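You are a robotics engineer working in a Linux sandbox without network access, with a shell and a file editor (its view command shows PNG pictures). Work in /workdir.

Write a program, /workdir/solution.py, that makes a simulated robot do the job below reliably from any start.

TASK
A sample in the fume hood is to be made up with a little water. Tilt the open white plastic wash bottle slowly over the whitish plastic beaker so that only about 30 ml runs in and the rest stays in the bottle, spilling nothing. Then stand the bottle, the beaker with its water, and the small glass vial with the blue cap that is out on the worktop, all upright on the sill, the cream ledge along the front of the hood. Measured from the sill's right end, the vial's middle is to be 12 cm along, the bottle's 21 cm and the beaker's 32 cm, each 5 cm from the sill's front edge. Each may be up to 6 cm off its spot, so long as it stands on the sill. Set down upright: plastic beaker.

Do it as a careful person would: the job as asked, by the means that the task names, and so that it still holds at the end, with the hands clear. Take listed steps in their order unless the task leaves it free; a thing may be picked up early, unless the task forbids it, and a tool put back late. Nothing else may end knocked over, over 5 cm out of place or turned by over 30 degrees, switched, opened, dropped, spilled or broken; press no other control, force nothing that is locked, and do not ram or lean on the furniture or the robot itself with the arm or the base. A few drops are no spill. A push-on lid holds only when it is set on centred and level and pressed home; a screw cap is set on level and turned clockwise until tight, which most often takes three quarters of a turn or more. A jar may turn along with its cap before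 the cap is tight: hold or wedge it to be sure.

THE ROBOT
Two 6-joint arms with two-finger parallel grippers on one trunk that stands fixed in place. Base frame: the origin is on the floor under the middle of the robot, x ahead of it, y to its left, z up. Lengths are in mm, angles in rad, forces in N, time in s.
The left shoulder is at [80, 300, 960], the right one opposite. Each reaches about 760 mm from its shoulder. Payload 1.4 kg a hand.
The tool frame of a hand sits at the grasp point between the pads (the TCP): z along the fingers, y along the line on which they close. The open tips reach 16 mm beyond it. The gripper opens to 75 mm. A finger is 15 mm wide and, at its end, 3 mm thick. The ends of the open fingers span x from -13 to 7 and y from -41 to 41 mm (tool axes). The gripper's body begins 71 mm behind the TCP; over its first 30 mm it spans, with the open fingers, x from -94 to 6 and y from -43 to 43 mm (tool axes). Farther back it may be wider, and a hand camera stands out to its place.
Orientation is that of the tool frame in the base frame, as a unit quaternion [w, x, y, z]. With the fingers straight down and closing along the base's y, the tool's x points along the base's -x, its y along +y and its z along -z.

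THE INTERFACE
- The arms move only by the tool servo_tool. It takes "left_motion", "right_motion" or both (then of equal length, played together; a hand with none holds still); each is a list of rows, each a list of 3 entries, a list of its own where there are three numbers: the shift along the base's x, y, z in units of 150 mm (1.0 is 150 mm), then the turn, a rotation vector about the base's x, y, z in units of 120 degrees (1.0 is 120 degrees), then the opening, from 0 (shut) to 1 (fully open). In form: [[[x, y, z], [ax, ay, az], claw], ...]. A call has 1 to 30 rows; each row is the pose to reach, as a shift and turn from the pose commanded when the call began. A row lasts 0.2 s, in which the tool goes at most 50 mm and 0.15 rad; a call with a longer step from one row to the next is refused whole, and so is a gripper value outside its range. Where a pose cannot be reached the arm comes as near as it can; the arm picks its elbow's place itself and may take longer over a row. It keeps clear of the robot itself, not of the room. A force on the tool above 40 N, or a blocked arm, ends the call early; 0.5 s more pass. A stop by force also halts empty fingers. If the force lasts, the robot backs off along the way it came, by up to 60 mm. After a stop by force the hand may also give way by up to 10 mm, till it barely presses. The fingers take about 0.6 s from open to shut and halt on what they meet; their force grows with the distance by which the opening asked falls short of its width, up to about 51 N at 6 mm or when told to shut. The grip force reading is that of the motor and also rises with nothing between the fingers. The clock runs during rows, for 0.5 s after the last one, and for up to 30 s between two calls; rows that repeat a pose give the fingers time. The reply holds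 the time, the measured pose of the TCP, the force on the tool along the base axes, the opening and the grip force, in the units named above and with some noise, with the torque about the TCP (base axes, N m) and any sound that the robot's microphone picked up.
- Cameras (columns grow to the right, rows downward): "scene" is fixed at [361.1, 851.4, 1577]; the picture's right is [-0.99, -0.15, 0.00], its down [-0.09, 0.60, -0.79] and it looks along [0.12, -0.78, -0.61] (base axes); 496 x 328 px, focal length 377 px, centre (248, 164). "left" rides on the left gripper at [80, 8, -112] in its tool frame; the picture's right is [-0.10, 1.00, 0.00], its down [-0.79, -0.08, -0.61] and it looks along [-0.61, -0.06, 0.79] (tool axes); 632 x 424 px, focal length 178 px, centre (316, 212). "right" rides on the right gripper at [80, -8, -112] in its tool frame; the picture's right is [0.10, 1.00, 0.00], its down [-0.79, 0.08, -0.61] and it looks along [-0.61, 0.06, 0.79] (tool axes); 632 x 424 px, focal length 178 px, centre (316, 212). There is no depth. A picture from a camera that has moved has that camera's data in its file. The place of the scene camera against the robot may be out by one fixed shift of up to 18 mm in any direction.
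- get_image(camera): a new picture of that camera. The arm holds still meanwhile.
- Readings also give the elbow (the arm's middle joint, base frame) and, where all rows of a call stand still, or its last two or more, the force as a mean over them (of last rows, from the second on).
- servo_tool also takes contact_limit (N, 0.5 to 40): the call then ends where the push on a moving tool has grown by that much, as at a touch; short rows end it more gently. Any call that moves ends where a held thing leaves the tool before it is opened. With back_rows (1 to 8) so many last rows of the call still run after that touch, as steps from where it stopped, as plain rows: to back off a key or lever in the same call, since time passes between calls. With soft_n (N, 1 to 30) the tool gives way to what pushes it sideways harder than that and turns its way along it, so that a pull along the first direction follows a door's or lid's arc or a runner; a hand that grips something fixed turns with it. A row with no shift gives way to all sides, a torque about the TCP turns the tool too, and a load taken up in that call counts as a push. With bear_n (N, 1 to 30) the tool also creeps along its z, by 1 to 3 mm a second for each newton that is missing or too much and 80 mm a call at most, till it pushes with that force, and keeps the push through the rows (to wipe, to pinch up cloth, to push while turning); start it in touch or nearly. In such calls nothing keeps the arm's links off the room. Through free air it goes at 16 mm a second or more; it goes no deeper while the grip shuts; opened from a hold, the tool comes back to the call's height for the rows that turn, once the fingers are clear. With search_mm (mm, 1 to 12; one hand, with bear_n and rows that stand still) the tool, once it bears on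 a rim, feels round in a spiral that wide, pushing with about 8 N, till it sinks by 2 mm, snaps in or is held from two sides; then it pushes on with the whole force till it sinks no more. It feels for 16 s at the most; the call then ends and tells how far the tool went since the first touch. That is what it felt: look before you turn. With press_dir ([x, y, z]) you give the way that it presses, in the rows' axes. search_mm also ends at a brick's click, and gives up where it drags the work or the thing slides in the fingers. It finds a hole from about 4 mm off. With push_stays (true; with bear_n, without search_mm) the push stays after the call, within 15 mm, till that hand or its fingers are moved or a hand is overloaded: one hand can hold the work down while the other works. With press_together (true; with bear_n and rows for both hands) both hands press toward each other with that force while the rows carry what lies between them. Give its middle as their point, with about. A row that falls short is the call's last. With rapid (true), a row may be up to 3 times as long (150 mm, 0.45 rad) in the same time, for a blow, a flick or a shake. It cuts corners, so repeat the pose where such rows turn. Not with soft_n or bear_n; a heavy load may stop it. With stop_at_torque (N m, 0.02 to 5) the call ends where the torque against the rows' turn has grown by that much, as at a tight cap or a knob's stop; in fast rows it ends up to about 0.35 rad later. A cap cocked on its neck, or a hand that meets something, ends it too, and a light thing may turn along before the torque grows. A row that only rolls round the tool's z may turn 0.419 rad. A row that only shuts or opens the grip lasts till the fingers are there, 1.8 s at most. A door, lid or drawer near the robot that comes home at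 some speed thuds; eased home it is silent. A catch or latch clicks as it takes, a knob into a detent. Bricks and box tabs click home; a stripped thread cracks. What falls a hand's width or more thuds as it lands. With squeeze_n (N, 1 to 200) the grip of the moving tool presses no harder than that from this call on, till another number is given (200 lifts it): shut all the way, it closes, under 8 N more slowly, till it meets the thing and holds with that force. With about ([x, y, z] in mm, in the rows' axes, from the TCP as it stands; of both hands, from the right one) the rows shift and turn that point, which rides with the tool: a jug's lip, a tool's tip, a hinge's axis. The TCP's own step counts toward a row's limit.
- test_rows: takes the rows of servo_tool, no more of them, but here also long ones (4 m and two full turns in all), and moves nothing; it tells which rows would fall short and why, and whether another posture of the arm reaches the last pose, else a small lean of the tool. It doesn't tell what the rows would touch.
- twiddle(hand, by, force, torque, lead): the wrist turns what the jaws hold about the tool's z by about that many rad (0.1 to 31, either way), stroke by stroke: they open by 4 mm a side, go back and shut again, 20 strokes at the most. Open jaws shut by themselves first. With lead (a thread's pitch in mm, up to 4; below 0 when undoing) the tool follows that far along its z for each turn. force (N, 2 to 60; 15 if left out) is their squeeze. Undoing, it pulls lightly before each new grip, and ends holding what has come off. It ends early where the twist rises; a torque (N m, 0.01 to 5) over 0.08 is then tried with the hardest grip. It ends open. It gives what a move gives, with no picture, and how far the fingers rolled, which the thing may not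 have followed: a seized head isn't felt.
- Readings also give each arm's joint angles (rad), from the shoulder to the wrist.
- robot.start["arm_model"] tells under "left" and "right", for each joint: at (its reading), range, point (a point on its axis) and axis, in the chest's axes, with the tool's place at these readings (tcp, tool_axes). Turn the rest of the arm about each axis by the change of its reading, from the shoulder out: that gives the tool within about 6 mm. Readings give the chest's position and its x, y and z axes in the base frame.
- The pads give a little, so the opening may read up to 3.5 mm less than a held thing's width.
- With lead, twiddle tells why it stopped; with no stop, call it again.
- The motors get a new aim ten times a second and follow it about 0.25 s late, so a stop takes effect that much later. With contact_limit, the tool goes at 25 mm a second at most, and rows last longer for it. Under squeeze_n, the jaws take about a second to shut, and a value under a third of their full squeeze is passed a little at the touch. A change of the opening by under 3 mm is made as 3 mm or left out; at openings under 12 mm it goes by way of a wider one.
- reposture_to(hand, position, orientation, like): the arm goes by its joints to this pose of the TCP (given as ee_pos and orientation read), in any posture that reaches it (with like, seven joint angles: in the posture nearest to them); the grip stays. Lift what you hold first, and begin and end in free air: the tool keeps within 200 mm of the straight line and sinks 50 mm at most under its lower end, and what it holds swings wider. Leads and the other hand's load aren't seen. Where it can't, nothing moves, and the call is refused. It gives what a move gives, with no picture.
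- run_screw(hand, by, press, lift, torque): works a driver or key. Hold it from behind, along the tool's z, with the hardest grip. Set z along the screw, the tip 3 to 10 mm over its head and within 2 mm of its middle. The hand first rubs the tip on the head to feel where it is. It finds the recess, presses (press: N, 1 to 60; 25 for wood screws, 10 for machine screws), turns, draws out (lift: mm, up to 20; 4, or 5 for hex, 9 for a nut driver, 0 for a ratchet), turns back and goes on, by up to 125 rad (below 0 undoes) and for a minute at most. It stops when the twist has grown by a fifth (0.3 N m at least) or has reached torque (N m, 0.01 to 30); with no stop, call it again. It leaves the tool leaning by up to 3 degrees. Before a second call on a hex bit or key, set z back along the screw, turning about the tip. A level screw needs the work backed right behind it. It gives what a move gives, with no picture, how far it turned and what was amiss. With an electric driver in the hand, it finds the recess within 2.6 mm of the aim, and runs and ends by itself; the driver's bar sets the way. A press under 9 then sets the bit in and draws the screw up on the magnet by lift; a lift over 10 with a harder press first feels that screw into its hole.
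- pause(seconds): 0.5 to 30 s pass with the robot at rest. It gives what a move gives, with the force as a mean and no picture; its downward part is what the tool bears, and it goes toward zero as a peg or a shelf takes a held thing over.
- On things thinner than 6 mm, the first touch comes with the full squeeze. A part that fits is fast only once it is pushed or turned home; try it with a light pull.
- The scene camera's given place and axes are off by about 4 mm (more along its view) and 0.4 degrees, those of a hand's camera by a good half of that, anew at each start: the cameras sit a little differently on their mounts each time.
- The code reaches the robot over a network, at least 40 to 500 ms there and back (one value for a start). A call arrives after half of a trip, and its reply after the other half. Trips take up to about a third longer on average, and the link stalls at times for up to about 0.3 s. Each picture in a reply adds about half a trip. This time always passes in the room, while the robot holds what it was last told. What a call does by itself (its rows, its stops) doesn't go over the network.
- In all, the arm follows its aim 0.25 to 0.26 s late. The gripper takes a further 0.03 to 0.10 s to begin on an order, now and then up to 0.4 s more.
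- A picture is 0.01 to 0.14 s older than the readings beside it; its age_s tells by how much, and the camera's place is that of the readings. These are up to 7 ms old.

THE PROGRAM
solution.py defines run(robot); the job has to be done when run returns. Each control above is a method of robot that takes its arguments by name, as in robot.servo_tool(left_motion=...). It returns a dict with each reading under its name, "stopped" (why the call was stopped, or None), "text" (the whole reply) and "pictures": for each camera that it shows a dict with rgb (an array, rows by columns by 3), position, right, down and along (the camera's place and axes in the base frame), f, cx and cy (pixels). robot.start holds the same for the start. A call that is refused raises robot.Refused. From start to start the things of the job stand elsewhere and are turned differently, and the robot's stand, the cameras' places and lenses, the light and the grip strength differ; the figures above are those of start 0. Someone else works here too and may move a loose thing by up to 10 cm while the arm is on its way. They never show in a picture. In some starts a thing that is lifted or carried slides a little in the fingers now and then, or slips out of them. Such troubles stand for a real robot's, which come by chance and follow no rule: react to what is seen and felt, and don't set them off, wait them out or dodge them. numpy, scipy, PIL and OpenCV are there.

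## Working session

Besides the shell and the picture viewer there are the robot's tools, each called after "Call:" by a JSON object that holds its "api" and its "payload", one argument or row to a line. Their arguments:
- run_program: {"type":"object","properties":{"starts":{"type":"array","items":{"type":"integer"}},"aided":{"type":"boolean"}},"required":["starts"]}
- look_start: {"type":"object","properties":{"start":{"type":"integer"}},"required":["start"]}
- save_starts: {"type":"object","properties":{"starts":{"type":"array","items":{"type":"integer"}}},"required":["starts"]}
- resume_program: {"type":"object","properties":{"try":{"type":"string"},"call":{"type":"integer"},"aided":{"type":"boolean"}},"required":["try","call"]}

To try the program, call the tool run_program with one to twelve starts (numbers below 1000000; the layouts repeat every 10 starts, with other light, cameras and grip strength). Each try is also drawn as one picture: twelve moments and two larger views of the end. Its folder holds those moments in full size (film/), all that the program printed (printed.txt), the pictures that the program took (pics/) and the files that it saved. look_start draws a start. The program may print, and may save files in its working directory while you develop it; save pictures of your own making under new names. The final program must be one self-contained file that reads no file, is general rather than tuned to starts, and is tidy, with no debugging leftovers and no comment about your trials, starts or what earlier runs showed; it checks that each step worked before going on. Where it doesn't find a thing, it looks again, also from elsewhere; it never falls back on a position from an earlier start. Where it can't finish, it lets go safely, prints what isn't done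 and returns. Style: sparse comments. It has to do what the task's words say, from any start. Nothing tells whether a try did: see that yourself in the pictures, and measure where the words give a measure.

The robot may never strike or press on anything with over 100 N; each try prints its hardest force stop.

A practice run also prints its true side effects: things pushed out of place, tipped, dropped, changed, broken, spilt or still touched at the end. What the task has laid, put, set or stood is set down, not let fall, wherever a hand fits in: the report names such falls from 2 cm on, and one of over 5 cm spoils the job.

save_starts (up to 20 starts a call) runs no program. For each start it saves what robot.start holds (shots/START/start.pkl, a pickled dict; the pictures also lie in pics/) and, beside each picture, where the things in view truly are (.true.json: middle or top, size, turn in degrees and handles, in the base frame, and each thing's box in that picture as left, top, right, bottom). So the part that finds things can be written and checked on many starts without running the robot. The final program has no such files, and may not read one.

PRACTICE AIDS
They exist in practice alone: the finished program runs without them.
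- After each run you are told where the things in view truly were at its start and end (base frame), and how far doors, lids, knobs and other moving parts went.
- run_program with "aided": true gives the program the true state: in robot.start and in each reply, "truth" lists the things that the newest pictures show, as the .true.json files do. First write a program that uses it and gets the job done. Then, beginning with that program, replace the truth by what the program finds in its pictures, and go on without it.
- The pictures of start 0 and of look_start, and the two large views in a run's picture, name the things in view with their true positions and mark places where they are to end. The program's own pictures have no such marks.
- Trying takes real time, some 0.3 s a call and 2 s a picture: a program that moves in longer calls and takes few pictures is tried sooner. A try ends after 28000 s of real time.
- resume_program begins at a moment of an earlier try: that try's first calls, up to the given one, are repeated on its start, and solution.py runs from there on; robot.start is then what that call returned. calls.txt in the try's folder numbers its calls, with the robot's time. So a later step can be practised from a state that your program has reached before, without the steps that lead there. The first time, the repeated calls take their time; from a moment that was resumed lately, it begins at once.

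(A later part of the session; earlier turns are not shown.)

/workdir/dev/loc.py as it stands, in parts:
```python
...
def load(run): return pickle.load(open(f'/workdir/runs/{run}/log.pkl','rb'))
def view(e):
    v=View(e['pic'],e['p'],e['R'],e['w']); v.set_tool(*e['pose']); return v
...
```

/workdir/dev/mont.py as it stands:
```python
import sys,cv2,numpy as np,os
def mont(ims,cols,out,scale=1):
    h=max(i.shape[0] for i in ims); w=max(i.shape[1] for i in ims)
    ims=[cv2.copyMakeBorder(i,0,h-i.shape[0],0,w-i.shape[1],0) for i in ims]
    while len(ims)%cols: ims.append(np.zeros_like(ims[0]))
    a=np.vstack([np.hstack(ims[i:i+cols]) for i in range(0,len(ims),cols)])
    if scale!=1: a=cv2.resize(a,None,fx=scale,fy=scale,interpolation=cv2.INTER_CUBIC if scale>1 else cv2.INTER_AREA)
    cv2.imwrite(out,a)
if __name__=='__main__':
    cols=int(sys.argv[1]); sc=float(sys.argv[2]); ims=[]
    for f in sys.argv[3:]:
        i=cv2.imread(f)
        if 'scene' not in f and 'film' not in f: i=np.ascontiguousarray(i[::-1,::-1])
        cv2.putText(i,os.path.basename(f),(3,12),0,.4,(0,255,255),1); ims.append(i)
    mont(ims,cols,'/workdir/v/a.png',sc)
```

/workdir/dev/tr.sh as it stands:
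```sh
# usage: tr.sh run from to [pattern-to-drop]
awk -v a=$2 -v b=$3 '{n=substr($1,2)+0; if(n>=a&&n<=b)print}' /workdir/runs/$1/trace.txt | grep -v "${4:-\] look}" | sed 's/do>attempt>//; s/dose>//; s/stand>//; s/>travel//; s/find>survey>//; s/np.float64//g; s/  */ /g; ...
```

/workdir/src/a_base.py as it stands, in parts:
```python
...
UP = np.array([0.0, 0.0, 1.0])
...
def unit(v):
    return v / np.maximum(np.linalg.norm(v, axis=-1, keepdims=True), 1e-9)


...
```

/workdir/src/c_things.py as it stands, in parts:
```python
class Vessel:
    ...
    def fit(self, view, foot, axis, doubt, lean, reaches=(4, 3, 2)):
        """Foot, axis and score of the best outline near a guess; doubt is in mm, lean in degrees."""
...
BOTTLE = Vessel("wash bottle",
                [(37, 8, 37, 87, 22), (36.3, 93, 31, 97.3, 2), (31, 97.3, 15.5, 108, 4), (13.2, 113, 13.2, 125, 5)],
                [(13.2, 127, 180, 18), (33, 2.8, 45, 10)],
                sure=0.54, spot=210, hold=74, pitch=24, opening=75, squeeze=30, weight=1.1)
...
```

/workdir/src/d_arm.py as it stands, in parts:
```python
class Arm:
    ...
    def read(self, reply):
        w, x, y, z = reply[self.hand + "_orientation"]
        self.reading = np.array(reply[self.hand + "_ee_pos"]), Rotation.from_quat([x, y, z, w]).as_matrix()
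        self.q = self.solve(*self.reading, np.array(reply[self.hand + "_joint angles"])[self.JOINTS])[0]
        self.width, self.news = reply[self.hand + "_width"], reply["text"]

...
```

Call:
{"api": "run_program", "payload": {
  "starts": [30,32,33,31],
  "aided": true
}}

```text
start 30: the program ran to its end; ended at 272 s after 128 calls; force stops 0; side effects: none; picture: runs/010_start30/film.png
truly, at the start (base frame, mm): wash bottle middle [648.0, -154.0, 960.0], turned -90.0 degrees; plastic beaker middle [637.0, 36.0, 946.0], turned -90.0 degrees; hood sill top [564.0, 150.0, 918.0], turned -90.0 degrees; sample vial middle [720.0, -140.0, 936.0], turned -90.0 degrees; pink sill note middle [548.0, 371.0, 917.0], turned -90.0 degrees; steel cannula middle [556.0, 425.0, 923.0], turned -83.0 degrees; mantle plug middle [489.0, -343.0, 944.0], turned -90.0 degrees; stirrer knob middle [631.0, 448.0, 919.0], turned to 120.0 degrees (shut 0.0, open 240.0); desiccator tube middle [602.0, -213.0, 848.0]; water feed hose middle [685.0, 186.0, 997.0]; nitrogen knob middle [465.0, -328.0, 1177.0], turned to 0.0 degrees (shut 0.0, open 180.0); blue retort stand middle [728.0, 215.0, 1166.0], turned -90.0 degrees; mantle cord middle [567.0, -18.0, 850.0]; heating mantle middle [745.0, 397.0, 976.0], turned -90.0 degrees; three-neck flask middle [745.0, 397.0, 1011.0], turned -90.0 degrees; packing slab middle [353.0, 682.0, 839.0], turned -90.0 degrees
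truly, at the end (base frame, mm): wash bottle middle [555.0, -66.0, 981.0], turned -82.0 degrees; plastic beaker middle [561.0, 25.0, 965.0], turned -118.0 degrees; hood sill top [564.0, 150.0, 918.0], turned -90.0 degrees; sample vial middle [558.0, -143.0, 958.0], turned -90.0 degrees; blue cap middle [558.0, -143.0, 991.0], turned -90.0 degrees; nitrogen knob middle [465.0, -328.0, 1177.0], turned to 0.0 degrees (shut 0.0, open 180.0); mantle socket switch middle [491.0, -310.0, 959.0], turned to -1.3 degrees (shut -8.0, open 8.0); pink sill note middle [548.0, 371.0, 917.0], turned -90.0 degrees; steel cannula middle [556.0, 425.0, 923.0], turned -83.0 degrees; mantle plug middle [489.0, -343.0, 944.0], turned -90.0 degrees; water feed hose middle [685.0, 186.0, 997.0]; mantle cord middle [567.0, -18.0, 850.0]; desiccator tube middle [602.0, -213.0, 848.0]; blue retort stand middle [728.0, 215.0, 1166.0], turned -90.0 degrees; stirrer knob middle [631.0, 448.0, 919.0], turned to 120.0 degrees (shut 0.0, open 240.0); red marker middle [697.0, -45.0, 903.0], turned -92.0 degrees
truly, parts that move: stirrer knob turns from 0 (shut) to 240 (open) degrees: 120 at the start, 120 to 120 on the way, 120 at the end; nitrogen knob turns from 0 (shut) to 180 (open) degrees: 0 at the start, 0 to 0 on the way, 0 at the end; mantle socket switch turns from -8 (shut) to 8 (open) degrees: 2.8 at the start, -11.9 to 10.4 on the way, -1.3 at the end; side clamp screw turns from 0 (shut) to 180 (open) degrees: 0 at the start, 0 to 0 on the way, 0 at the end; desiccator stopcock turns from 0 (shut) to 90 (open) degrees: 0 at the start, 0 to 0 on the way, 0 at the end; mantle plus key slides from 0 (shut) to 2 (open) mm: -0 at the start, -0 to -0 on the way, -0 at the end; side clamp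 slides from -143 (shut) to 352 (open) mm: -0 at the start, -0 to -0 on the way, -0 at the end; mantle minus key slides from 0 (shut) to 2 (open) mm: -0 at the start, -0 to -0 on the way, -0 at the end
v 68.3 t 101.0 v 37.1 Done, with about 31 ml in the beaker.

start 32: the program ran to its end; ended at 265 s after 125 calls; force stops 0; side effects: none; picture: runs/010_start32/film.png
truly, at the start (base frame, mm): wash bottle middle [548.0, -104.0, 960.0], turned -90.0 degrees; plastic beaker middle [537.0, 86.0, 946.0], turned -90.0 degrees; hood sill top [464.0, 200.0, 918.0], turned -90.0 degrees; sample vial middle [620.0, -90.0, 936.0], turned -90.0 degrees; pink sill note middle [448.0, 421.0, 917.0], turned -90.0 degrees; steel cannula middle [456.0, 475.0, 923.0], turned -83.0 degrees; mantle plug middle [389.0, -293.0, 944.0], turned -90.0 degrees; mantle socket switch middle [391.0, -260.0, 959.0], turned to 6.4 degrees (shut -8.0, open 8.0); nitrogen knob middle [365.0, -278.0, 1177.0], turned to 0.0 degrees (shut 0.0, open 180.0); water feed hose middle [585.0, 236.0, 997.0]; blue retort stand middle [628.0, 265.0, 1166.0], turned -90.0 degrees; rubber septum middle [646.0, 412.0, 1066.0], turned -90.0 degrees; large joint clip middle [637.0, 447.0, 1069.0], turned -90.0 degrees; mantle cord middle [467.0, 32.0, 850.0]; foil collar middle [645.0, 447.0, 1045.0], turned -90.0 degrees; three-neck flask middle [645.0, 447.0, 1011.0], turned -90.0 degrees
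truly, at the end (base frame, mm): wash bottle middle [457.0, -12.0, 981.0], turned -86.0 degrees; plastic beaker middle [468.0, 77.0, 965.0], turned -134.0 degrees; hood sill top [464.0, 200.0, 918.0], turned -90.0 degrees; sample vial middle [455.0, -93.0, 958.0], turned -78.0 degrees; blue cap middle [455.0, -93.0, 991.0], turned -78.0 degrees; nitrogen knob middle [365.0, -278.0, 1177.0], turned to 0.0 degrees (shut 0.0, open 180.0); mantle socket switch middle [391.0, -260.0, 959.0], turned to 2.9 degrees (shut -8.0, open 8.0); pink sill note middle [448.0, 421.0, 917.0], turned -90.0 degrees; steel cannula middle [456.0, 475.0, 923.0], turned -83.0 degrees; mantle plug middle [389.0, -293.0, 944.0], turned -90.0 degrees; water feed hose middle [585.0, 236.0, 997.0]; mantle cord middle [467.0, 32.0, 850.0]; desiccator tube middle [502.0, -163.0, 848.0]; blue retort stand middle [628.0, 265.0, 1166.0], turned -90.0 degrees; stirrer knob middle [531.0, 498.0, 919.0], turned to 120.0 degrees (shut 0.0, open 240.0); red marker middle [597.0, 5.0, 903.0], turned -92.0 degrees
truly, parts that move: mantle socket switch turns from -8 (shut) to 8 (open) degrees: 6.4 at the start, -12 to 11.2 on the way, 2.9 at the end; nitrogen knob turns from 0 (shut) to 180 (open) degrees: 0 at the start, 0 to 0 on the way, 0 at the end; stirrer knob turns from 0 (shut) to 240 (open) degrees: 120 at the start, 120 to 120 on the way, 120 at the end; mantle plus key slides from 0 (shut) to 2 (open) mm: -0 at the start, -0 to -0 on the way, -0 at the end; desiccator stopcock turns from 0 (shut) to 90 (open) degrees: 0 at the start, 0 to 0 on the way, 0 at the end; side clamp screw turns from 0 (shut) to 180 (open) degrees: 0 at the start, 0 to 0 on the way, 0 at the end; side clamp slides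 from -143 (shut) to 352 (open) mm: -0 at the start, -0 to -0 on the way, -0 at the end; mantle minus key slides from 0 (shut) to 2 (open) mm: -0 at the start, -0 to -0 on the way, -0 at the end
v 83.8 t 97.7 v 56.5 Done, with about 27 ml in the beaker.

start 33: the program ran to its end; ended at 329 s after 155 calls; force stops 0; side effects: none; picture: runs/010_start33/film.png
truly, at the start (base frame, mm): wash bottle middle [548.0, -154.0, 960.0], turned -90.0 degrees; plastic beaker middle [537.0, 36.0, 946.0], turned -90.0 degrees; hood sill top [464.0, 150.0, 918.0], turned -90.0 degrees; sample vial middle [620.0, -140.0, 936.0], turned -90.0 degrees; pink sill note middle [448.0, 371.0, 917.0], turned -90.0 degrees; steel cannula middle [456.0, 425.0, 923.0], turned -83.0 degrees; mantle plug middle [389.0, -343.0, 944.0], turned -90.0 degrees; mantle socket switch middle [391.0, -310.0, 959.0], turned to -3.0 degrees (shut -8.0, open 8.0); nitrogen knob middle [365.0, -328.0, 1177.0], turned to 0.0 degrees (shut 0.0, open 180.0); water feed hose middle [585.0, 186.0, 997.0]; blue retort stand middle [628.0, 215.0, 1166.0], turned -90.0 degrees; foil collar middle [645.0, 397.0, 1045.0], turned -90.0 degrees; small joint clip middle [639.0, 432.0, 1064.0], turned -90.0 degrees; heating mantle middle [645.0, 397.0, 976.0], turned -90.0 degrees; rubber vacuum hose middle [571.0, 501.0, 1183.0]; temperature probe middle [649.0, 442.0, 1099.0], turned -90.0 degrees
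truly, at the end (base frame, mm): wash bottle middle [456.0, -58.0, 981.0], turned -84.0 degrees; plastic beaker middle [469.0, 24.0, 965.0], turned -142.0 degrees; hood sill top [464.0, 150.0, 918.0], turned -90.0 degrees; sample vial middle [455.0, -144.0, 958.0], turned -86.0 degrees; blue cap middle [455.0, -144.0, 991.0], turned -86.0 degrees; nitrogen knob middle [365.0, -328.0, 1177.0], turned to 0.0 degrees (shut 0.0, open 180.0); mantle socket switch middle [391.0, -310.0, 959.0], turned to -3.1 degrees (shut -8.0, open 8.0); pink sill note middle [448.0, 371.0, 917.0], turned -90.0 degrees; steel cannula middle [456.0, 425.0, 923.0], turned -83.0 degrees; mantle plug middle [389.0, -343.0, 944.0], turned -90.0 degrees; water feed hose middle [585.0, 186.0, 997.0]; mantle cord middle [467.0, -18.0, 850.0]; desiccator tube middle [502.0, -213.0, 848.0]; blue retort stand middle [628.0, 215.0, 1166.0], turned -90.0 degrees; stirrer knob middle [531.0, 448.0, 919.0], turned to 120.0 degrees (shut 0.0, open 240.0); red marker middle [597.0, -45.0, 903.0], turned -92.0 degrees
truly, parts that move: mantle socket switch turns from -8 (shut) to 8 (open) degrees: -3 at the start, -13.5 to 10.1 on the way, -3.1 at the end; nitrogen knob turns from 0 (shut) to 180 (open) degrees: 0 at the start, 0 to 0 on the way, 0 at the end; hood light switch turns from -8 (shut) to 8 (open) degrees: 8 at the start, 8 to 8 on the way, 8 at the end; hood fan switch turns from -8 (shut) to 8 (open) degrees: 8 at the start, 8 to 8 on the way, 8 at the end; stirrer knob turns from 0 (shut) to 240 (open) degrees: 120 at the start, 120 to 120 on the way, 120 at the end; mantle minus key slides from 0 (shut) to 2 (open) mm: -0 at the start, -0 to -0 on the way, -0 at the end; desiccator stopcock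 turns from 0 (shut) to 90 (open) degrees: 0 at the start, 0 to 0 on the way, 0 at the end; mantle plus key slides from 0 (shut) to 2 (open) mm: -0 at the start, -0 to -0 on the way, -0 at the end
v 84.7 t 97.8 v 65.5 t 99.3 v 47.3 Not done: 37 ml were poured instead of 30

start 31: the program ran to its end; ended at 279 s after 130 calls; force stops 0; side effects: none; picture: runs/010_start31/film.png
truly, at the start (base frame, mm): wash bottle middle [652.0, -135.0, 960.0], turned 86.0 degrees; plastic beaker middle [637.0, 36.0, 946.0], turned -90.0 degrees; hood sill top [564.0, 150.0, 918.0], turned -90.0 degrees; sample vial middle [720.0, -140.0, 936.0], turned -90.0 degrees; pink sill note middle [548.0, 371.0, 917.0], turned -90.0 degrees; steel cannula middle [556.0, 425.0, 923.0], turned -83.0 degrees; mantle plug middle [489.0, -343.0, 944.0], turned -90.0 degrees; stirrer knob middle [631.0, 448.0, 919.0], turned to 120.0 degrees (shut 0.0, open 240.0); desiccator tube middle [602.0, -213.0, 848.0]; water feed hose middle [685.0, 186.0, 997.0]; nitrogen knob middle [465.0, -328.0, 1177.0], turned to 0.0 degrees (shut 0.0, open 180.0); blue retort stand middle [728.0, 215.0, 1166.0], turned -90.0 degrees; mantle cord middle [567.0, -18.0, 850.0]; heating mantle middle [745.0, 397.0, 976.0], turned -90.0 degrees; three-neck flask middle [745.0, 397.0, 1011.0], turned -90.0 degrees; packing slab middle [353.0, 682.0, 839.0], turned -90.0 degrees
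truly, at the end (base frame, mm): wash bottle middle [556.0, -51.0, 981.0], turned 99.0 degrees; plastic beaker middle [570.0, 31.0, 965.0], turned -142.0 degrees; hood sill top [564.0, 150.0, 918.0], turned -90.0 degrees; sample vial middle [560.0, -139.0, 958.0], turned -90.0 degrees; blue cap middle [560.0, -139.0, 991.0], turned -90.0 degrees; nitrogen knob middle [465.0, -328.0, 1177.0], turned to 0.0 degrees (shut 0.0, open 180.0); mantle socket switch middle [491.0, -310.0, 959.0], turned to 2.3 degrees (shut -8.0, open 8.0); pink sill note middle [548.0, 371.0, 917.0], turned -90.0 degrees; steel cannula middle [556.0, 425.0, 923.0], turned -83.0 degrees; water feed hose middle [685.0, 186.0, 997.0]; mantle plug middle [489.0, -343.0, 944.0], turned -90.0 degrees; mantle cord middle [567.0, -18.0, 850.0]; desiccator tube middle [602.0, -213.0, 848.0]; blue retort stand middle [728.0, 215.0, 1166.0], turned -90.0 degrees; stirrer knob middle [631.0, 448.0, 919.0], turned to 120.0 degrees (shut 0.0, open 240.0); rubber septum middle [746.0, 362.0, 1066.0], turned -90.0 degrees
truly, parts that move: stirrer knob turns from 0 (shut) to 240 (open) degrees: 120 at the start, 120 to 120 on the way, 120 at the end; nitrogen knob turns from 0 (shut) to 180 (open) degrees: 0 at the start, 0 to 0 on the way, 0 at the end; mantle socket switch turns from -8 (shut) to 8 (open) degrees: 2.5 at the start, -10.3 to 10.5 on the way, 2.3 at the end; desiccator stopcock turns from 0 (shut) to 90 (open) degrees: 0 at the start, 0 to 0 on the way, 0 at the end; mantle plus key slides from 0 (shut) to 2 (open) mm: -0 at the start, -0 to -0 on the way, -0 at the end; side clamp screw turns from 0 (shut) to 180 (open) degrees: 0 at the start, 0 to 0 on the way, 0 at the end; side clamp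 slides from -143 (shut) to 352 (open) mm: -0 at the start, -0 to -0 on the way, -0 at the end; mantle minus key slides from 0 (shut) to 2 (open) mm: -0 at the start, -0 to -0 on the way, -0 at the end
v 67.6 t 101.6 v 34.3 Done, with about 33 ml in the beaker.
```

```bash
cd /workdir; cp -r src dev/src_010; sh dev/tr.sh 010_start33 20 100 | grep -v "near\|  all"
```

```text
[20 40s] move right volume 8 to [139.8 103.9 161. ] miss [0.3 -0.4 0.9] [0. -0.3 0.2] bias [1 -2 -3 0 -3 0] w 72.5
[21 43s] move right volume 9 to [109.3 168.5 171. ] miss [-0.9 1.4 0.1] [-0.1 0.2 0.1] bias [-1 -3 1 -6 -4 0] w 72.5
[23 45s] hand bottle [110.6 172.2 91.4] tilt 0.5 score 0.66 tool [4.1 1.4 5.6] pitch 25.9 roll -0.2 | mid [111. 172. 155.] true [113. 171. 157.] 2
[24 47s] move right volume 3 to [111.1 155.9 172.2] miss [-0.2 0.4 0.4] [-0. 0.1 0.2] bias [-2 -4 4 -9 -3 1] w 72.5
[26 49s] hand bottle [109. 157. 93.2] tilt 3.3 score 0.71 tool [3.8 1.4 4.9] pitch 25.6 roll -0.0 | mid [112. 158. 157.] true [114. 160. 159.] 5
[27 52s] move right volume 3 to [106.9 141.8 171.5] miss [-0.7 0.3 -1.3] [-0.1 0.6 -0.1] bias [-2 -6 9 -17 -4 -2] w 72.5
[29 54s] hand bottle [108.3 143.8 89.9] tilt 0.7 score 0.66 tool [3.8 1.4 5.7] pitch 25.1 roll 0.1 | mid [109. 144. 153.] true [110. 145. 156.] 2
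[29 54s] level 24.503894970936862 [24.5 24.6 24.4]
[29 54s] volume 84.7 poured 0.0
[30 57s] move left survey>park 7 to [-60. 490. 150.] miss [3. -1.9 0.1] [-0. -0.1 -0.2] bias [-3 -2 2 3 -2 0] w 75.1
[31 57s] all beaker [137.7 280.9 -19.3] tilt 9.6 score 0.76 tool [-134.8 -54. 263.1] pitch 57.5 roll 6.2 | mid [135. 288. 26.] true [132. 296. 28.] 7
[31 57s] all vial [203.1 125. -20.3] tilt 0.3 score 0.32 tool [-251.5 -157.2 350.7] pitch 50.1 roll 0.3 | mid [203. 125. 20.] true [215. 120. 18.] 0
[31 57s] plan 115.0 26 [135.5 290.1 133.4] [81.8 98.2] 0.0s
[32 62s] move right tip 5 to [107.8 182.3 167.8] miss [-0.6 -0.6 0.7] [-0.1 -0.1 -0.2] bias [-3 -5 8 -18 -7 -1] w 72.5
[33 62s] hand bottle [110.7 183.8 88.8] tilt 1.0 score 0.72 tool [3.9 1.3 4.9] pitch 26.0 roll 0.0 | mid [110. 184. 152.] true [112. 183. 154.] 1
[33 62s] plan 115.0 26 [132. 296.3 139. ] [81.8 98.2] 0.0s
[34 64s] move right tip 3 to [105.1 189. 167.6] miss [0.1 -0.2 0.4] [0. -0.4 -0. ] bias [-3 -2 3 -11 -8 0] w 72.5
[36 75s] move right tip 47 to [150.3 252.7 140.8] miss [1.8 1.6 6.9] [1.7 -0.7 0.4] bias [-2 2 7 -4 0 -4] w 72.5
[37 75s] hand bottle [183.8 184.4 137.1] tilt 81.8 score 0.73 tool [2.6 0.8 5. ] pitch 23.4 roll 0.1 | mid [159. 242. 146.] true [165. 244. 144.] 82
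[38 78s] move right tip 8 to [149.3 251.3 141.3] miss [1.2 0.2 -8.9] [-0.3 0.7 0.2] bias [0 -4 1 1 4 -4] w 72.5
[39 82s] move right tip 18 to [149.3 251.2 143.7] miss [-0.5 -0.6 -1. ] [-0.1 0.1 0. ] bias [0 -2 -4 3 4 -3] w 72.5
[40 82s] hand bottle [188.1 180.3 136.6] tilt 90.5 score 0.72 tool [2.9 1. 4.8] pitch 23.6 roll 0.3 | mid [161. 238. 136.] true [163. 239. 138.] 90
[41 85s] move right tip 3 to [151.9 250.8 140.5] miss [-0.2 -0.5 -0.7] [-0.2 0.1 -0.1] bias [0 -2 -5 2 3 -4] w 72.5
[44 94s] move right tip 38 to [151.6 251.6 146.5] miss [-0.5 0.5 1.3] [0.4 -0.1 -0. ] bias [-1 -1 -3 1 3 -7] w 72.5
[46 98s] hand bottle [186.1 182. 157.1] tilt 97.8 score 0.72 tool [3.1 1.1 5. ] pitch 23.8 roll 0.3 | mid [159. 239. 148.] true [162. 241. 150.] 98
[49 114s] move right tip 67 to [106.2 188.5 166.6] miss [0.6 -1. -1.3] [-0.7 -0.1 -0. ] bias [-1 -3 -3 0 0 -1] w 72.5
[49 114s] tipped 97.8 [93.8 98.2]
[50 116s] move right volume 4 to [108.6 168.4 170.9] miss [-0.2 -1.1 1. ] [-0.1 0.2 -0.1] bias [0 -3 2 -7 0 -1] w 72.5
[52 118s] hand bottle [112.2 170.4 92.8] tilt 0.4 score 0.66 tool [3.8 1.7 5.8] pitch 25.4 roll -0.1 | mid [112. 170. 156.] true [112. 170. 159.] 1
[53 120s] move right volume 3 to [110.8 155.4 172. ] miss [-0.1 -0.7 1.8] [0.1 -0.4 0.1] bias [2 0 -1 -4 2 0] w 72.5
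[55 122s] hand bottle [109.8 155.8 93.9] tilt 2.9 score 0.65 tool [4.3 1.4 5.6] pitch 24.9 roll 0.1 | mid [113. 157. 157.] true [113. 159. 160.] 4
[56 124s] move right volume 3 to [106.4 141.7 172.2] miss [-0.2 0.8 -0.6] [-0.2 0.1 -0.1] bias [-1 -1 1 -6 -2 0] w 72.5
[58 126s] hand bottle [109.5 145.3 91. ] tilt 0.3 score 0.64 tool [3.8 1.6 6. ] pitch 24.9 roll 0.0 | mid [109. 145. 155.] true [109. 147. 158.] 1
[58 126s] level 19.64156793448606 [19.7 19. 19.9]
[58 126s] volume 65.5 poured 19.3
[59 128s] move left survey>park 3 to [-60. 490. 150.] miss [0.6 0.4 0.9] [0.1 -0.1 0.1] bias [-3 -3 2 2 -4 1] w 75.1
[60 128s] all beaker [138.8 281.9 -20.5] tilt 9.4 score 0.78 tool [-134.5 -65.6 261.2] pitch 57.2 roll 6.3 | mid [137. 289. 25.] true [132. 296. 28.] 7
[60 128s] all vial [50. 120. 0.] tilt 0.0 score 0.00 tool [-167.2 -256.1 249.8] pitch 50.0 roll 0.2 | mid [50. 120. 40.] true [215. 120. 18.] 0
[60 128s] plan 115.0 26 [136.9 290.9 132.3] [85.3 99.5] 0.0s
[61 133s] move right tip 5 to [109.2 182.8 168. ] miss [0.9 0.8 1.3] [0.1 -0.2 -0.2] bias [-2 -3 5 -6 -5 -1] w 72.5
[62 133s] hand bottle [113.3 186.6 89.2] tilt 1.3 score 0.71 tool [4.3 1.3 4.8] pitch 26.0 roll -0.1 | mid [112. 186. 153.] true [114. 186. 156.] 1
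[62 133s] plan 115.0 26 [132.7 296.1 138.1] [85.3 99.5] 0.0s
[63 136s] move right tip 3 to [106. 188.9 168. ] miss [-0.1 -0.1 0.9] [0.2 -0.1 0.1] bias [-1 -1 3 -4 -3 -2] w 72.5
[65 147s] move right tip 49 to [151.1 252.8 139.5] miss [0.8 1.2 6.8] [1.1 -0.6 0.2] bias [-1 2 10 -2 0 -5] w 72.5
[66 147s] hand bottle [186.1 181. 139. ] tilt 85.2 score 0.72 tool [4.6 1. 4. ] pitch 25.1 roll 0.2 | mid [160. 239. 144.] true [163. 243. 144.] 86
[67 150s] move right tip 6 to [151.4 252. 139.1] miss [0.3 -1.1 -7.3] [-0.8 0.4 -0.1] bias [0 -1 2 3 -1 -1] w 72.5
[68 154s] move right tip 18 to [151.3 252.2 143.6] miss [-0.8 -0. -1.3] [0.1 0.2 -0.1] bias [-1 -1 1 1 -1 -5] w 72.5
[69 154s] hand bottle [185.3 179.2 146.9] tilt 93.7 score 0.77 tool [5.1 0.7 4.4] pitch 25.1 roll 0.2 | mid [159. 237. 143.] true [161. 242. 141.] 94
[70 156s] move right tip 3 to [150.4 252.1 143.9] miss [-0.2 -0.4 -0.8] [0.1 0.2 -0.2] bias [-1 -1 2 -4 -1 -9] w 72.5
[72 164s] move right tip 28 to [150.1 252.7 148.3] miss [-0.3 -1. -2.2] [-0.2 0.5 0.1] bias [0 0 1 -10 2 -11] w 72.5
[74 167s] hand bottle [184.6 180.9 158.5] tilt 99.3 score 0.71 tool [4.9 1. 3.9] pitch 25.6 roll 0.3 | mid [157. 237. 148.] true [161. 242. 146.] 100
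[77 183s] move right tip 67 to [105.7 188.1 168.5] miss [1.9 0.3 1.2] [-0.7 -0.7 0.3] bias [0 -2 3 -6 0 -3] w 72.5
[77 183s] tipped 99.3 [97.3 99.5]
[78 185s] move right volume 4 to [110.4 169.1 172.1] miss [-0.1 0.2 3.3] [0.1 -0.5 0.2] bias [0 1 3 -3 1 0] w 72.5
[80 187s] hand bottle [112.2 171.8 95.9] tilt 0.7 score 0.67 tool [4.1 1.5 5.5] pitch 25.5 roll -0.0 | mid [113. 172. 159.] true [115. 173. 160.] 2
[81 189s] move right volume 3 to [111.1 155.8 172.1] miss [0.8 0.3 0.8] [0.1 0.1 -0. ] bias [0 -2 8 -7 2 -1] w 72.5
[83 191s] hand bottle [110.2 157.4 93.5] tilt 3.0 score 0.70 tool [4. 1.4 4.9] pitch 25.4 roll -0.1 | mid [113. 158. 157.] true [115. 161. 158.] 4
[84 194s] move right volume 3 to [107. 141.8 171.7] miss [-1.3 -0. -0.9] [-0. 0.2 -0.2] bias [-1 0 5 -7 -1 -3] w 72.5
[86 196s] hand bottle [108.6 144.4 90.7] tilt 0.3 score 0.70 tool [3.6 1.2 5.3] pitch 25.4 roll -0.0 | mid [108. 144. 154.] true [110. 147. 155.] 1
[86 196s] level 15.050534635748964 [15.2 14.9 14.9]
[86 196s] volume 47.3 poured 37.4
[86 196s] spot bottle [50. 203. 0.]
[87 200s] move right put_down 13 to [47.2 201.1 101.5] miss [0.8 -0.2 1.3] [0.2 -0. 0. ] bias [0 0 8 -9 2 -3] w 72.5
[88 200s] hand bottle [50.6 203. 22.3] tilt 0.5 score 0.75 tool [4. 1.4 4.6] pitch 25.8 roll -0.0 | mid [50. 203. 86.] true [53. 202. 87.] 1
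[89 202s] move right put_down 6 to [48. 201.1 87.6] miss [-0.5 -0.5 -0.5] [-0.2 -0.2 -0.2] bias [0 1 5 -5 2 -2] w 72.5
[90 202s] hand bottle [50.3 202.6 7.4] tilt 0.2 score 0.69 tool [4.1 1.4 5.3] pitch 25.5 roll -0.1 | mid [50. 203. 71.] true [52. 202. 72.] 2
[91 206s] move right put_down 10 to [47.4 200.9 77. ] miss [0.3 1.1 2. ] [0.3 -0.3 -0. ] bias [0 1 5 -5 2 -2] w 72.5
[92 206s] hand bottle [51.2 204.4 -0.8] tilt 0.8 score 0.74 tool [4.2 1.5 5.1] pitch 25.9 roll 0.1 | mid [50. 204. 63.] true [52. 202. 64.] 1
[93 208s] move right put_down>release 3 to [47.9 202. 79.2] miss [0.2 -0.1 -0.3] [0.1 -0.2 0.1] bias [0 1 5 -5 2 -2] w 72.5
[94 209s] grip right 75.1 0.1
[95 213s] move right put_down>release 14 to [12.8 193. 94.8] miss [0.1 -0.6 -2.5] [-0.3 0.2 0.3] bias [0 1 5 -5 2 -2] w 75.1
[96 216s] move right put_down>release 8 to [-39.9 179.7 120.3] miss [-0.1 0.4 -1.7] [-0.3 0. 0.1] bias [-1 -1 3 -4 0 0] w 75.1
[98 219s] move right park 9 to [-5. 130. 172.] miss [0.3 -0.3 -1. ] [-0.1 -0. 0. ] bias [0 -1 0 -1 1 1] w 75.1
[99 219s] all bottle [214.9 356.6 -15.5] tilt 0.9 score 0.46 tool [-173.8 31.8 265.8] pitch 49.2 roll -0.1 | mid [216. 356. 48.] true [51. 202. 63.] 0
[99 219s] all beaker [135. 284.3 -19.3] tilt 9.6 score 0.78 tool [-131.8 -65.4 257. ] pitch 57.3 roll 6.4 | mid [133. 292. 26.] true [132. 296. 28.] 7
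[99 219s] all vial [50. 120. 0.] tilt 0.0 score 0.00 tool [-167.4 -255.9 249.4] pitch 50.0 roll 0.2 | mid [50. 120. 40.] true [215. 120. 18.] 0
[100 226s] move left pick 16 to [47.4 313.4 87.1] miss [-1.3 1.1 -0.6] [-0.1 0.4 -0.3] bias [-1 -1 0 -2 2 0] w 75.1
```

View /workdir/runs/010_start33/film.png

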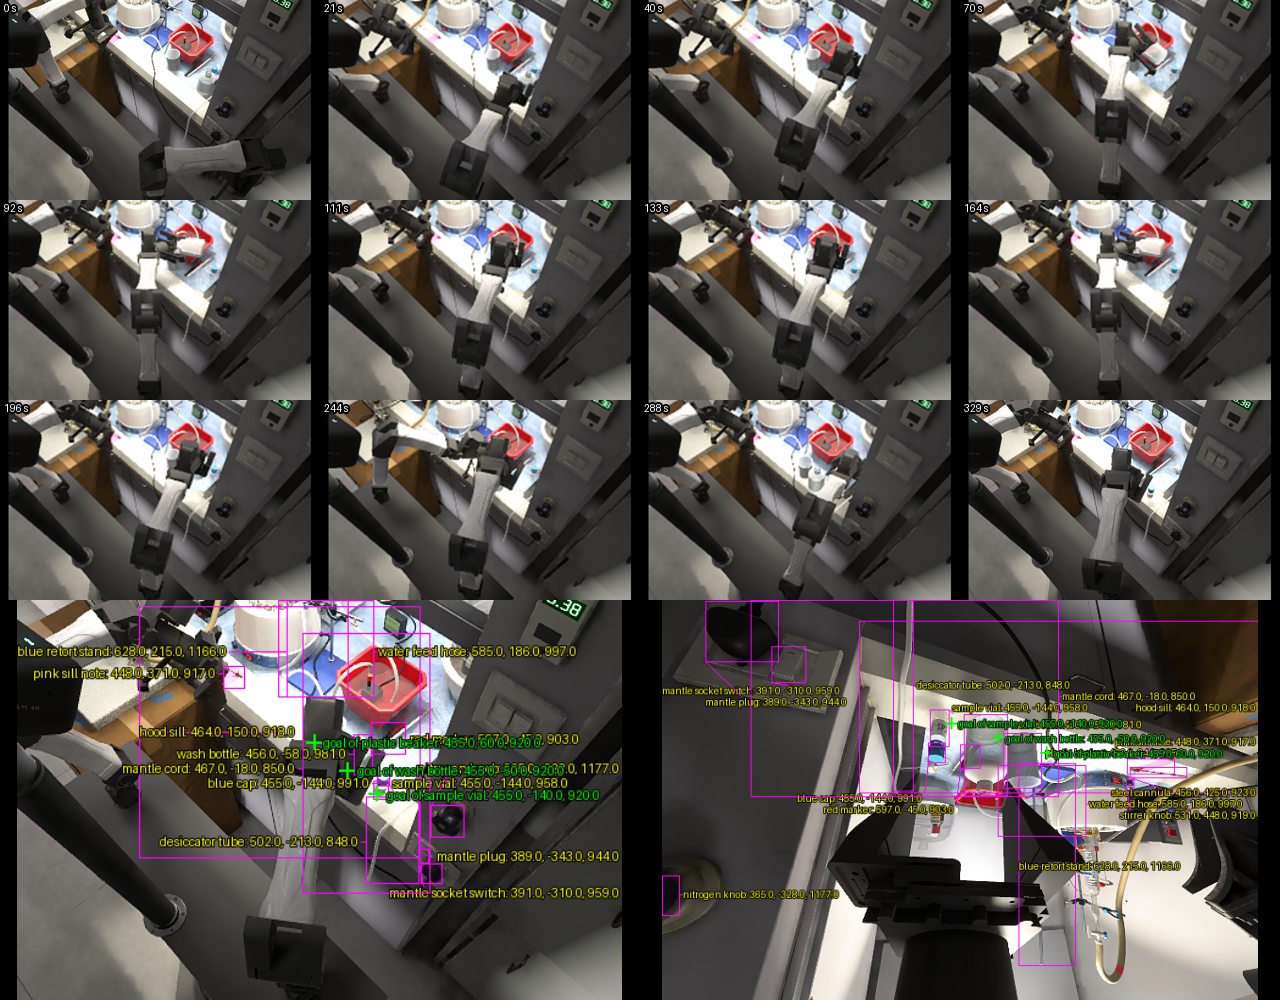

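```bash
cd /workdir; grep -n "look.*right.*\(volume\|tip\)" runs/010_start33/trace.txt | cut -c1-170; cat dev/crop.py; for s in 30 32 31; do echo == $s; grep "level\|tipped\|volume [0-9]" runs/010_start$s/trace.txt; grep "hand wash" runs/010_start$s/trace.txt | awk '{print}' | sed 's/  */ /g' | cut -c1-170 | sed -n 2,12p; done
```

```text
30:[23 45s] look 8 right volume n 0 tcp [108.6 169.9 171.5] jump [ 0.1 -0.1  0.3] [-0.  -0.1 -0. ]
33:[26 49s] look 9 right volume n 0 tcp [111.  156.4 172.8] jump [-0.   0.1 -0. ] [0. 0. 0.]
36:[29 54s] look 10 right volume n 0 tcp [106.  141.9 169.7] jump [-0.1 -0.  -0.3] [-0.   0.1  0. ]
46:[33 62s] look 12 right tip n 1 tcp [107.5 181.3 168.3] jump [ 0.2 -0.4 -0.2] [-0.1 -0.  -0.1]
52:[37 75s] look 13 right tip n 3 tcp [150.9 254.4 150.4] jump [-1.2  0.1  2.7] [-0.  -0.2 -0.1]
56:[40 82s] look 14 right tip n 3 tcp [152.3 250.2 138.2] jump [ 3.4 -0.3 -4.5] [-0.1  0.3  0. ]
62:[46 98s] look 16 right tip n 3 tcp [150.5 252.  148.9] jump [-0.5 -0.2  1.2] [-0.  -0.1 -0. ]
67:[52 118s] look 17 right volume n 0 tcp [108.7 167.4 172.8] jump [ 0.2 -0.   0.7] [ 0.1 -0.1 -0. ]
70:[55 122s] look 18 right volume n 0 tcp [110.8 154.8 174.2] jump [-0.   0.1  0.1] [ 0. -0.  0.]
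73:[58 126s] look 19 right volume n 0 tcp [105.9 142.8 171. ] jump [-0.2  0.4 -0.5] [0.1 0.1 0. ]
83:[62 133s] look 21 right tip n 0 tcp [110.1 183.6 169.1] jump [-0.  -0.  -0.2] [-0.  0. -0.]
89:[66 147s] look 22 right tip n 3 tcp [152.2 252.9 147.3] jump [ 0.2 -1.1  1. ] [-0.1  0.1 -0. ]
93:[69 154s] look 23 right tip n 3 tcp [150.3 251.6 143.2] jump [-0.1 -0.6  1. ] [-0.1  0.  -0. ]
99:[74 167s] look 25 right tip n 3 tcp [149.5 252.  147. ] jump [-0.3  0.1  0.9] [-0.  -0.1  0. ]
104:[80 187s] look 26 right volume n 0 tcp [110.4 169.4 175.9] jump [ 0.1 -0.   0.4] [ 0.  -0.1  0. ]
107:[83 191s] look 27 right volume n 0 tcp [112.  156.1 173.2] jump [0.  0.1 0.3] [ 0.1 -0.   0. ]
110:[86 196s] look 28 right volume n 0 tcp [105.4 142.2 170.2] jump [-0.3  0.5 -0.5] [0.1 0.1 0. ]
import sys,pickle,cv2,numpy as np
sys.path.insert(0,'/workdir/dev')
from mont import mont
# usage: crop.py cols scale x0,y0,x1,y1 (in flipped image) log:idx...
ims=[];cache={}
x0,y0,x1,y1=map(int,sys.argv[3].split(','));s=float(sys.argv[2])
for a in sys.argv[4:]:
    f,i=a.split(':'); 
    if f not in cache: cache[f]=pickle.load(open('/workdir/runs/%s/log.pkl'%f,'rb'))
    e=cache[f][int(i)]; im=np.ascontiguousarray(np.asarray(e['pic']['rgb'])[...,::-1])
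    if e['cam']!='scene': im=np.ascontiguousarray(im[::-1,::-1])
    im=cv2.resize(im[y0:y1,x0:x1],None,fx=s,fy=s,interpolation=cv2.INTER_CUBIC)
    cv2.putText(im,'%s %s'%(a,e['tag']),(3,12),0,.45,(0,255,255),1); ims.append(im)
mont(ims,int(sys.argv[1]),'/workdir/v/a.png')
== 30
[20 41s] move right volume 8 to [142.8 108.8 157.2] miss [-0.3  0.2  3.3] [ 0.1 -0.4 -0.1] bias [3 1 3 0 2 2] w 71.7
[21 44s] move right volume 9 to [111.6 171.5 167.2] miss [-0.3  2.4 -4.9] [-0.2  0.4 -0.2] bias [-1 -4  2  0 -3  0] w 71.7
[24 48s] move right volume 3 to [113.5 159.3 167.2] miss [-1.2 -1.4  2.7] [-0.1 -0.1  0.1] bias [ 0  1  1 -2 -1  2] w 71.7
[27 53s] move right volume 3 to [109.1 144.7 167.4] miss [ 0.4  1.1 -3.1] [-0.2  0.5  0. ] bias [-1 -5  5 -7 -2  2] w 71.7
[29 55s] level 20.360692286367538 [20.1 20.6 20.4]
[29 55s] volume 68.3 poured 0.0
[49 120s] tipped 101.0 [ 96.6 101.5]
[50 122s] move right volume 7 to [111.8 171.9 168.4] miss [-0.5  0.4  6.4] [ 0.2 -0.8  0.1] bias [-2 -1  6  2 -1  2] w 71.7
[53 127s] move right volume 3 to [113.5 159.1 167.2] miss [ 0.1 -1.3  4.5] [ 0.2 -0.5 -0.2] bias [-1  2  7  3 -3  1] w 71.7
[56 131s] move right volume 3 to [109.4 145.1 167.2] miss [-0.3  0.8 -4.7] [-0.1  0.5  0.1] bias [-1 -1  4  2 -2  0] w 71.7
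[58 133s] level 12.471195091929193 [12.7 12.7 11.4]
[58 133s] volume 37.1 poured 31.2
[23 46s] hand wash bottle [110.1 172.6 87.6] tilt 1.0 score 0.73 tool [ 1.3 -1.4 0.4] pitch 25.8 roll -0.2 | mid [111. 173. 151.] true [114. 168. 152.] 2
[26 50s] hand wash bottle [109.3 156.3 94.5] tilt 2.5 score 0.74 tool [ 1.3 -0.9 0.6] pitch 26.0 roll -0.3 | mid [112. 157. 158.] true [114. 154. 160.] 4
[29 55s] hand wash bottle [108.6 144.5 88.3] tilt 0.4 score 0.74 tool [ 1.5 -1.1 0.4] pitch 25.7 roll -0.3 | mid [109. 145. 152.] true [111. 142. 154.] 2
[33 64s] hand wash bottle [110.8 193.4 93.2] tilt 0.6 score 0.65 tool [ 1.8 -0.9 0.5] pitch 25.7 roll -0.1 | mid [110. 193. 157.] true [114. 190. 159.] 1
[37 79s] hand wash bottle [203.3 195.4 137.7] tilt 84.3 score 0.70 tool [ 2.2 -1.3 -0.6] pitch 25.7 roll -0.2 | mid [167. 247. 144.] true [172. 245. 141.] 85
[40 86s] hand wash bottle [204.8 192.9 142.6] tilt 92.7 score 0.70 tool [ 2.3 -1. -1.3] pitch 25.6 roll -0.3 | mid [169. 245. 140.] true [174. 245. 135.] 94
[46 103s] hand wash bottle [205.6 195.1 169.4] tilt 101.0 score 0.69 tool [ 2.4 -1.4 0.4] pitch 26.4 roll -0.3 | mid [169. 246. 157.] true [172. 246. 152.] 102
[52 124s] hand wash bottle [110.8 170.7 99.7] tilt 0.6 score 0.77 tool [ 1.3 -1.2 0.4] pitch 26.1 roll -0.4 | mid [111. 171. 163.] true [115. 170. 164.] 2
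[55 129s] hand wash bottle [110.7 156.1 96.9] tilt 2.3 score 0.75 tool [ 1.3 -1.2 0.1] pitch 26.1 roll -0.4 | mid [113. 157. 160.] true [116. 158. 161.] 4
[58 133s] hand wash bottle [108.7 144.9 86.2] tilt 0.3 score 0.73 tool [ 1.8 -1.3 0.6] pitch 25.9 roll -0.4 | mid [109. 145. 150.] true [112. 146. 151.] 2
[60 137s] hand wash bottle [ 49.3 196.3 20.2] tilt 0.2 score 0.75 tool [ 1. -1.3 0.2] pitch 25.8 roll -0.3 | mid [ 50. 196. 84.] true [ 53. 194. 84.] 1
== 32
[20 41s] move right volume 8 to [140.1 106.5 160.2] miss [-0.4 -0.1 -0.5] [ 0.1 -0.1  0.1] bias [ 1 -2 -4  0  2 -1] w 71.8
[21 44s] move right volume 9 to [110.3 170.1 170.2] miss [-0.6 -0.7  1.7] [ 0.   0.1 -0.1] bias [ 1 -1 -1 -6  1 -2] w 71.8
[24 48s] move right volume 3 to [113.  157.7 170.3] miss [-0.2  0.3  0.6] [ 0.  -0.1 -0. ] bias [ 0 -1 -1 -5  0 -2] w 71.8
[27 52s] move right volume 3 to [108.2 143.7 170.3] miss [-0.  -0.3 -2. ] [-0.1  0.2  0. ] bias [ 1 -2 -2 -5  1 -2] w 71.8
[29 54s] level 24.264076766271312 [24.1 24.6 24.2]
[29 54s] volume 83.8 poured 0.0
[49 116s] tipped 97.7 [94.  98.4]
[50 118s] move right volume 4 to [111.1 170.4 170.3] miss [ 0.2 -0.7  4.7] [ 0.  -0.5  0.1] bias [0 0 1 0 2 3] w 71.8
[53 123s] move right volume 3 to [112.8 158.  170.3] miss [ 0.7 -0.2 -2.9] [-0.   0.3 -0.2] bias [ 1 -4  1  0  1  1] w 71.8
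[56 127s] move right volume 3 to [108.1 143.5 170.2] miss [-0.5 -0.5 -0.5] [0.1 0.1 0.2] bias [ 2 -2 -1  0  5  1] w 71.8
[58 129s] level 17.373643306852365 [17.3 17.3 18.2]
[58 129s] volume 56.5 poured 27.3
[23 46s] hand wash bottle [109.5 169.8 93.9] tilt 0.7 score 0.72 tool [3.6 0.1 2.7] pitch 25.3 roll -0.1 | mid [110. 170. 157.] true [112. 167. 159.] 2
[26 50s] hand wash bottle [110.2 157.3 92.7] tilt 2.8 score 0.70 tool [ 3.5 -0.1 2.8] pitch 25.3 roll -0.1 | mid [113. 158. 156.] true [114. 157. 158.] 4
[29 54s] hand wash bottle [109.1 143.1 90. ] tilt 0.2 score 0.67 tool [ 3.6 -0.2 2.6] pitch 25.0 roll -0.1 | mid [109. 143. 154.] true [110. 143. 155.] 1
[33 63s] hand wash bottle [109.5 198.3 89.3] tilt 0.7 score 0.71 tool [ 3.6 -0. 2.7] pitch 25.4 roll -0.2 | mid [109. 198. 153.] true [111. 195. 155.] 1
[37 77s] hand wash bottle [185.6 187.4 137.5] tilt 80.8 score 0.73 tool [3.1 0. 1.3] pitch 25.8 roll -0.2 | mid [158. 244. 148.] true [162. 244. 144.] 82
[40 84s] hand wash bottle [186.8 183.7 143.7] tilt 90.7 score 0.75 tool [ 3.7 -0.3 1.9] pitch 25.5 roll -0.2 | mid [160. 241. 143.] true [163. 242. 139.] 92
[46 100s] hand wash bottle [184.9 184.6 162.9] tilt 97.7 score 0.75 tool [ 3.7 -0.1 2.3] pitch 26.0 roll -0.1 | mid [158. 241. 154.] true [161. 242. 149.] 99
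[52 120s] hand wash bottle [110.1 169.7 96.5] tilt 1.4 score 0.71 tool [ 3.6 -0.3 2.7] pitch 25.2 roll -0.2 | mid [112. 170. 160.] true [114. 168. 162.] 3
[55 125s] hand wash bottle [110.4 157.2 89.1] tilt 3.1 score 0.71 tool [3.3 0.1 2.8] pitch 25.3 roll -0.2 | mid [114. 158. 152.] true [116. 157. 154.] 4
[58 129s] hand wash bottle [108. 143.6 91.2] tilt 0.3 score 0.68 tool [ 3.4 -0.1 2.3] pitch 24.9 roll -0.2 | mid [108. 143. 155.] true [110. 142. 157.] 1
[60 134s] hand wash bottle [ 51.3 200.3 24.9] tilt 0.8 score 0.77 tool [ 3.1 -0.2 2.3] pitch 25.4 roll -0.2 | mid [ 50. 200. 88.] true [ 54. 197. 90.] 1
== 31
[20 41s] move right volume 8 to [146.5 124.7 159.6] miss [-1.5 -1.2  4.8] [ 0.1 -0.5 -0.1] bias [-3  4 -6  5 -1 -1] w 72.4
[21 44s] move right volume 7 to [105.  166.9 169.6] miss [ 0.5 -2.3 -6.1] [-0.4  0.8  0. ] bias [ 0  0 -7  0  2  1] w 72.4
[24 48s] move right volume 3 to [107.1 154.3 170. ] miss [-0.  -0.6  6.1] [ 0.5 -0.8 -0.2] bias [  1   6 -10   6   1  -1] w 72.4
[27 52s] move right volume 3 to [102.5 140.4 169.5] miss [ 0.3  1.6 -3.6] [-0.4  0.8 -0. ] bias [-2 -2 -2 -2 -2 -1] w 72.4
[29 55s] level 20.17507893332863 [19.7 20.1 20.5]
[29 55s] volume 67.6 poured 0.0
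[49 119s] tipped 101.6 [ 96.8 101.7]
[50 122s] move right volume 7 to [105.2 167.1 170.5] miss [-0.2 -0.6  7.2] [ 0.2 -0.6 -0. ] bias [-1  3 -5  9 -4 -1] w 72.4
[53 126s] move right volume 3 to [107.3 154.  170.2] miss [-0.1 -0.5  3.4] [ 0.1 -0.3  0.2] bias [ 0  5 -3  8 -1  0] w 72.4
[56 130s] move right volume 3 to [102.8 139.9 169.9] miss [ 0.1  1.2 -3.9] [-0.2  0.4 -0.1] bias [-1  2 -4  8 -4  0] w 72.4
[58 132s] level 11.76438737425546 [11.9 12.  11.2]
[58 132s] volume 34.3 poured 33.3
[23 46s] hand wash bottle [110.3 168.2 85.6] tilt 1.3 score 0.75 tool [0. 1.9 8.3] pitch 26.3 roll -0.4 | mid [112. 169. 149.] true [115. 166. 151.] 4
[26 50s] hand wash bottle [111.3 156.7 98.6] tilt 2.0 score 0.73 tool [-0. 1.6 8.2] pitch 26.2 roll -0.2 | mid [113. 157. 162.] true [116. 157. 164.] 4
[29 55s] hand wash bottle [107.7 144.9 87.4] tilt 0.8 score 0.74 tool [0.1 2.1 7.8] pitch 25.9 roll -0.2 | mid [109. 145. 151.] true [111. 146. 153.] 3
[33 64s] hand wash bottle [112.8 194.7 92.3] tilt 1.5 score 0.67 tool [0.2 2.4 8.7] pitch 27.0 roll 0.2 | mid [111. 194. 156.] true [115. 195. 158.] 2
[37 79s] hand wash bottle [203.1 185.9 133. ] tilt 84.9 score 0.73 tool [0.2 2. 7.3] pitch 25.5 roll -0.1 | mid [168. 239. 139.] true [172. 245. 139.] 86
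[40 86s] hand wash bottle [203.7 188.8 147.2] tilt 93.2 score 0.72 tool [0.7 1.6 7.2] pitch 25.7 roll 0.0 | mid [167. 241. 144.] true [171. 247. 141.] 94
[46 102s] hand wash bottle [205.1 191.6 166.6] tilt 101.6 score 0.68 tool [0.8 1.6 8.1] pitch 26.5 roll -0.1 | mid [169. 242. 154.] true [171. 248. 150.] 103
[52 124s] hand wash bottle [110.7 170.7 100. ] tilt 0.7 score 0.74 tool [0.3 2.3 8.2] pitch 26.4 roll -0.3 | mid [111. 171. 164.] true [116. 172. 164.] 3
[55 128s] hand wash bottle [110.4 156.8 95.5] tilt 2.4 score 0.72 tool [0.3 2.3 8.1] pitch 26.6 roll -0.2 | mid [113. 157. 159.] true [116. 161. 159.] 5
[58 132s] hand wash bottle [108.9 144.9 87.5] tilt 0.3 score 0.74 tool [0.1 2.3 8.2] pitch 26.2 roll -0.2 | mid [109. 145. 151.] true [113. 148. 151.] 2
[60 137s] hand wash bottle [ 50.5 206.8 20.1] tilt 0.2 score 0.74 tool [0.1 2. 8.1] pitch 26.2 roll -0.2 | mid [ 51. 207. 84.] true [ 54. 207. 84.] 2
```

```bash
cd /workdir; cat > dev/t50.py <<'EOF'
exec(open('/workdir/dev/loc.py').read())
runs=sorted(glob.glob('/workdir/runs/009_start*'))+sorted(glob.glob('/workdir/runs/010_start*'))
for r in runs:
    L=load(r.split('/')[-1])
    out=[]
    for i,e in enumerate(L):
        for f in e['fits']:
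            if f[0]=='wash bottle' and e['cam']=='right' and e['tag'] in('pick',) and e['w']>74.5:
                v=view(e); foot,axis,sc=BOTTLE.fit(v,f[1],UP,3,6,(3,3,2))
                d=np.linalg.norm(foot+74*UP-v.tcp)
                out.append('%d d%.0f lean %.1f,%.1f'%(i,d,np.degrees(axis@unit(v.tool[:,2]*[1,1,0])),np.degrees(axis@v.tool[:,1])))
    print(r[-10:],' | '.join(out))
L=load('010_start33'); print(L[8]['truth']['wash bottle'])
EOF
python3 dev/t50.py; cd dev; python3 crop.py 3 2 200,20,420,260 010_start33:6 010_start33:8 010_start33:17 010_start33:26 010_start33:16 010_start33:25
```

```text
09_start20 3 d102 lean -3.2,0.5 | 4 d61 lean 2.0,0.4 | 5 d41 lean 2.5,-0.2 | 6 d6 lean -1.3,0.4
09_start21 3 d106 lean -3.7,-1.6 | 4 d64 lean 0.4,-0.5 | 5 d45 lean 0.3,-0.0 | 6 d5 lean -1.2,0.5
09_start22 3 d97 lean 0.2,0.3 | 4 d62 lean -2.8,0.2 | 5 d38 lean 1.5,-0.2 | 6 d6 lean -1.1,0.1
09_start24 3 d103 lean -5.2,-0.9 | 4 d65 lean -2.3,-0.1 | 5 d40 lean 1.3,-0.1 | 6 d7 lean 0.2,0.2
10_start30 3 d100 lean -1.1,-0.1 | 4 d62 lean -1.5,0.1 | 5 d46 lean 1.2,-0.1 | 6 d2 lean -1.3,0.1
10_start31 3 d108 lean -5.6,-2.3 | 4 d64 lean 0.0,-0.5 | 5 d46 lean 0.0,-0.0 | 6 d10 lean -1.3,-0.2
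10_start32 3 d97 lean -2.7,0.3 | 4 d66 lean -3.7,0.5 | 5 d42 lean 1.2,-0.0 | 6 d5 lean -1.2,0.1
10_start33 3 d101 lean 1.0,-1.5 | 4 d61 lean 2.8,-0.1 | 5 d42 lean 1.3,0.1 | 6 d7 lean -1.4,0.3
{'name': 'wash bottle', 'centre': [518.0, -89.0, 1075.0], 'size': [74.0, 74.0, 126.0], 'yaw': -83.0, 'tilt': 2, 'foot_top_z': [1010.0, 1140.0]}
```

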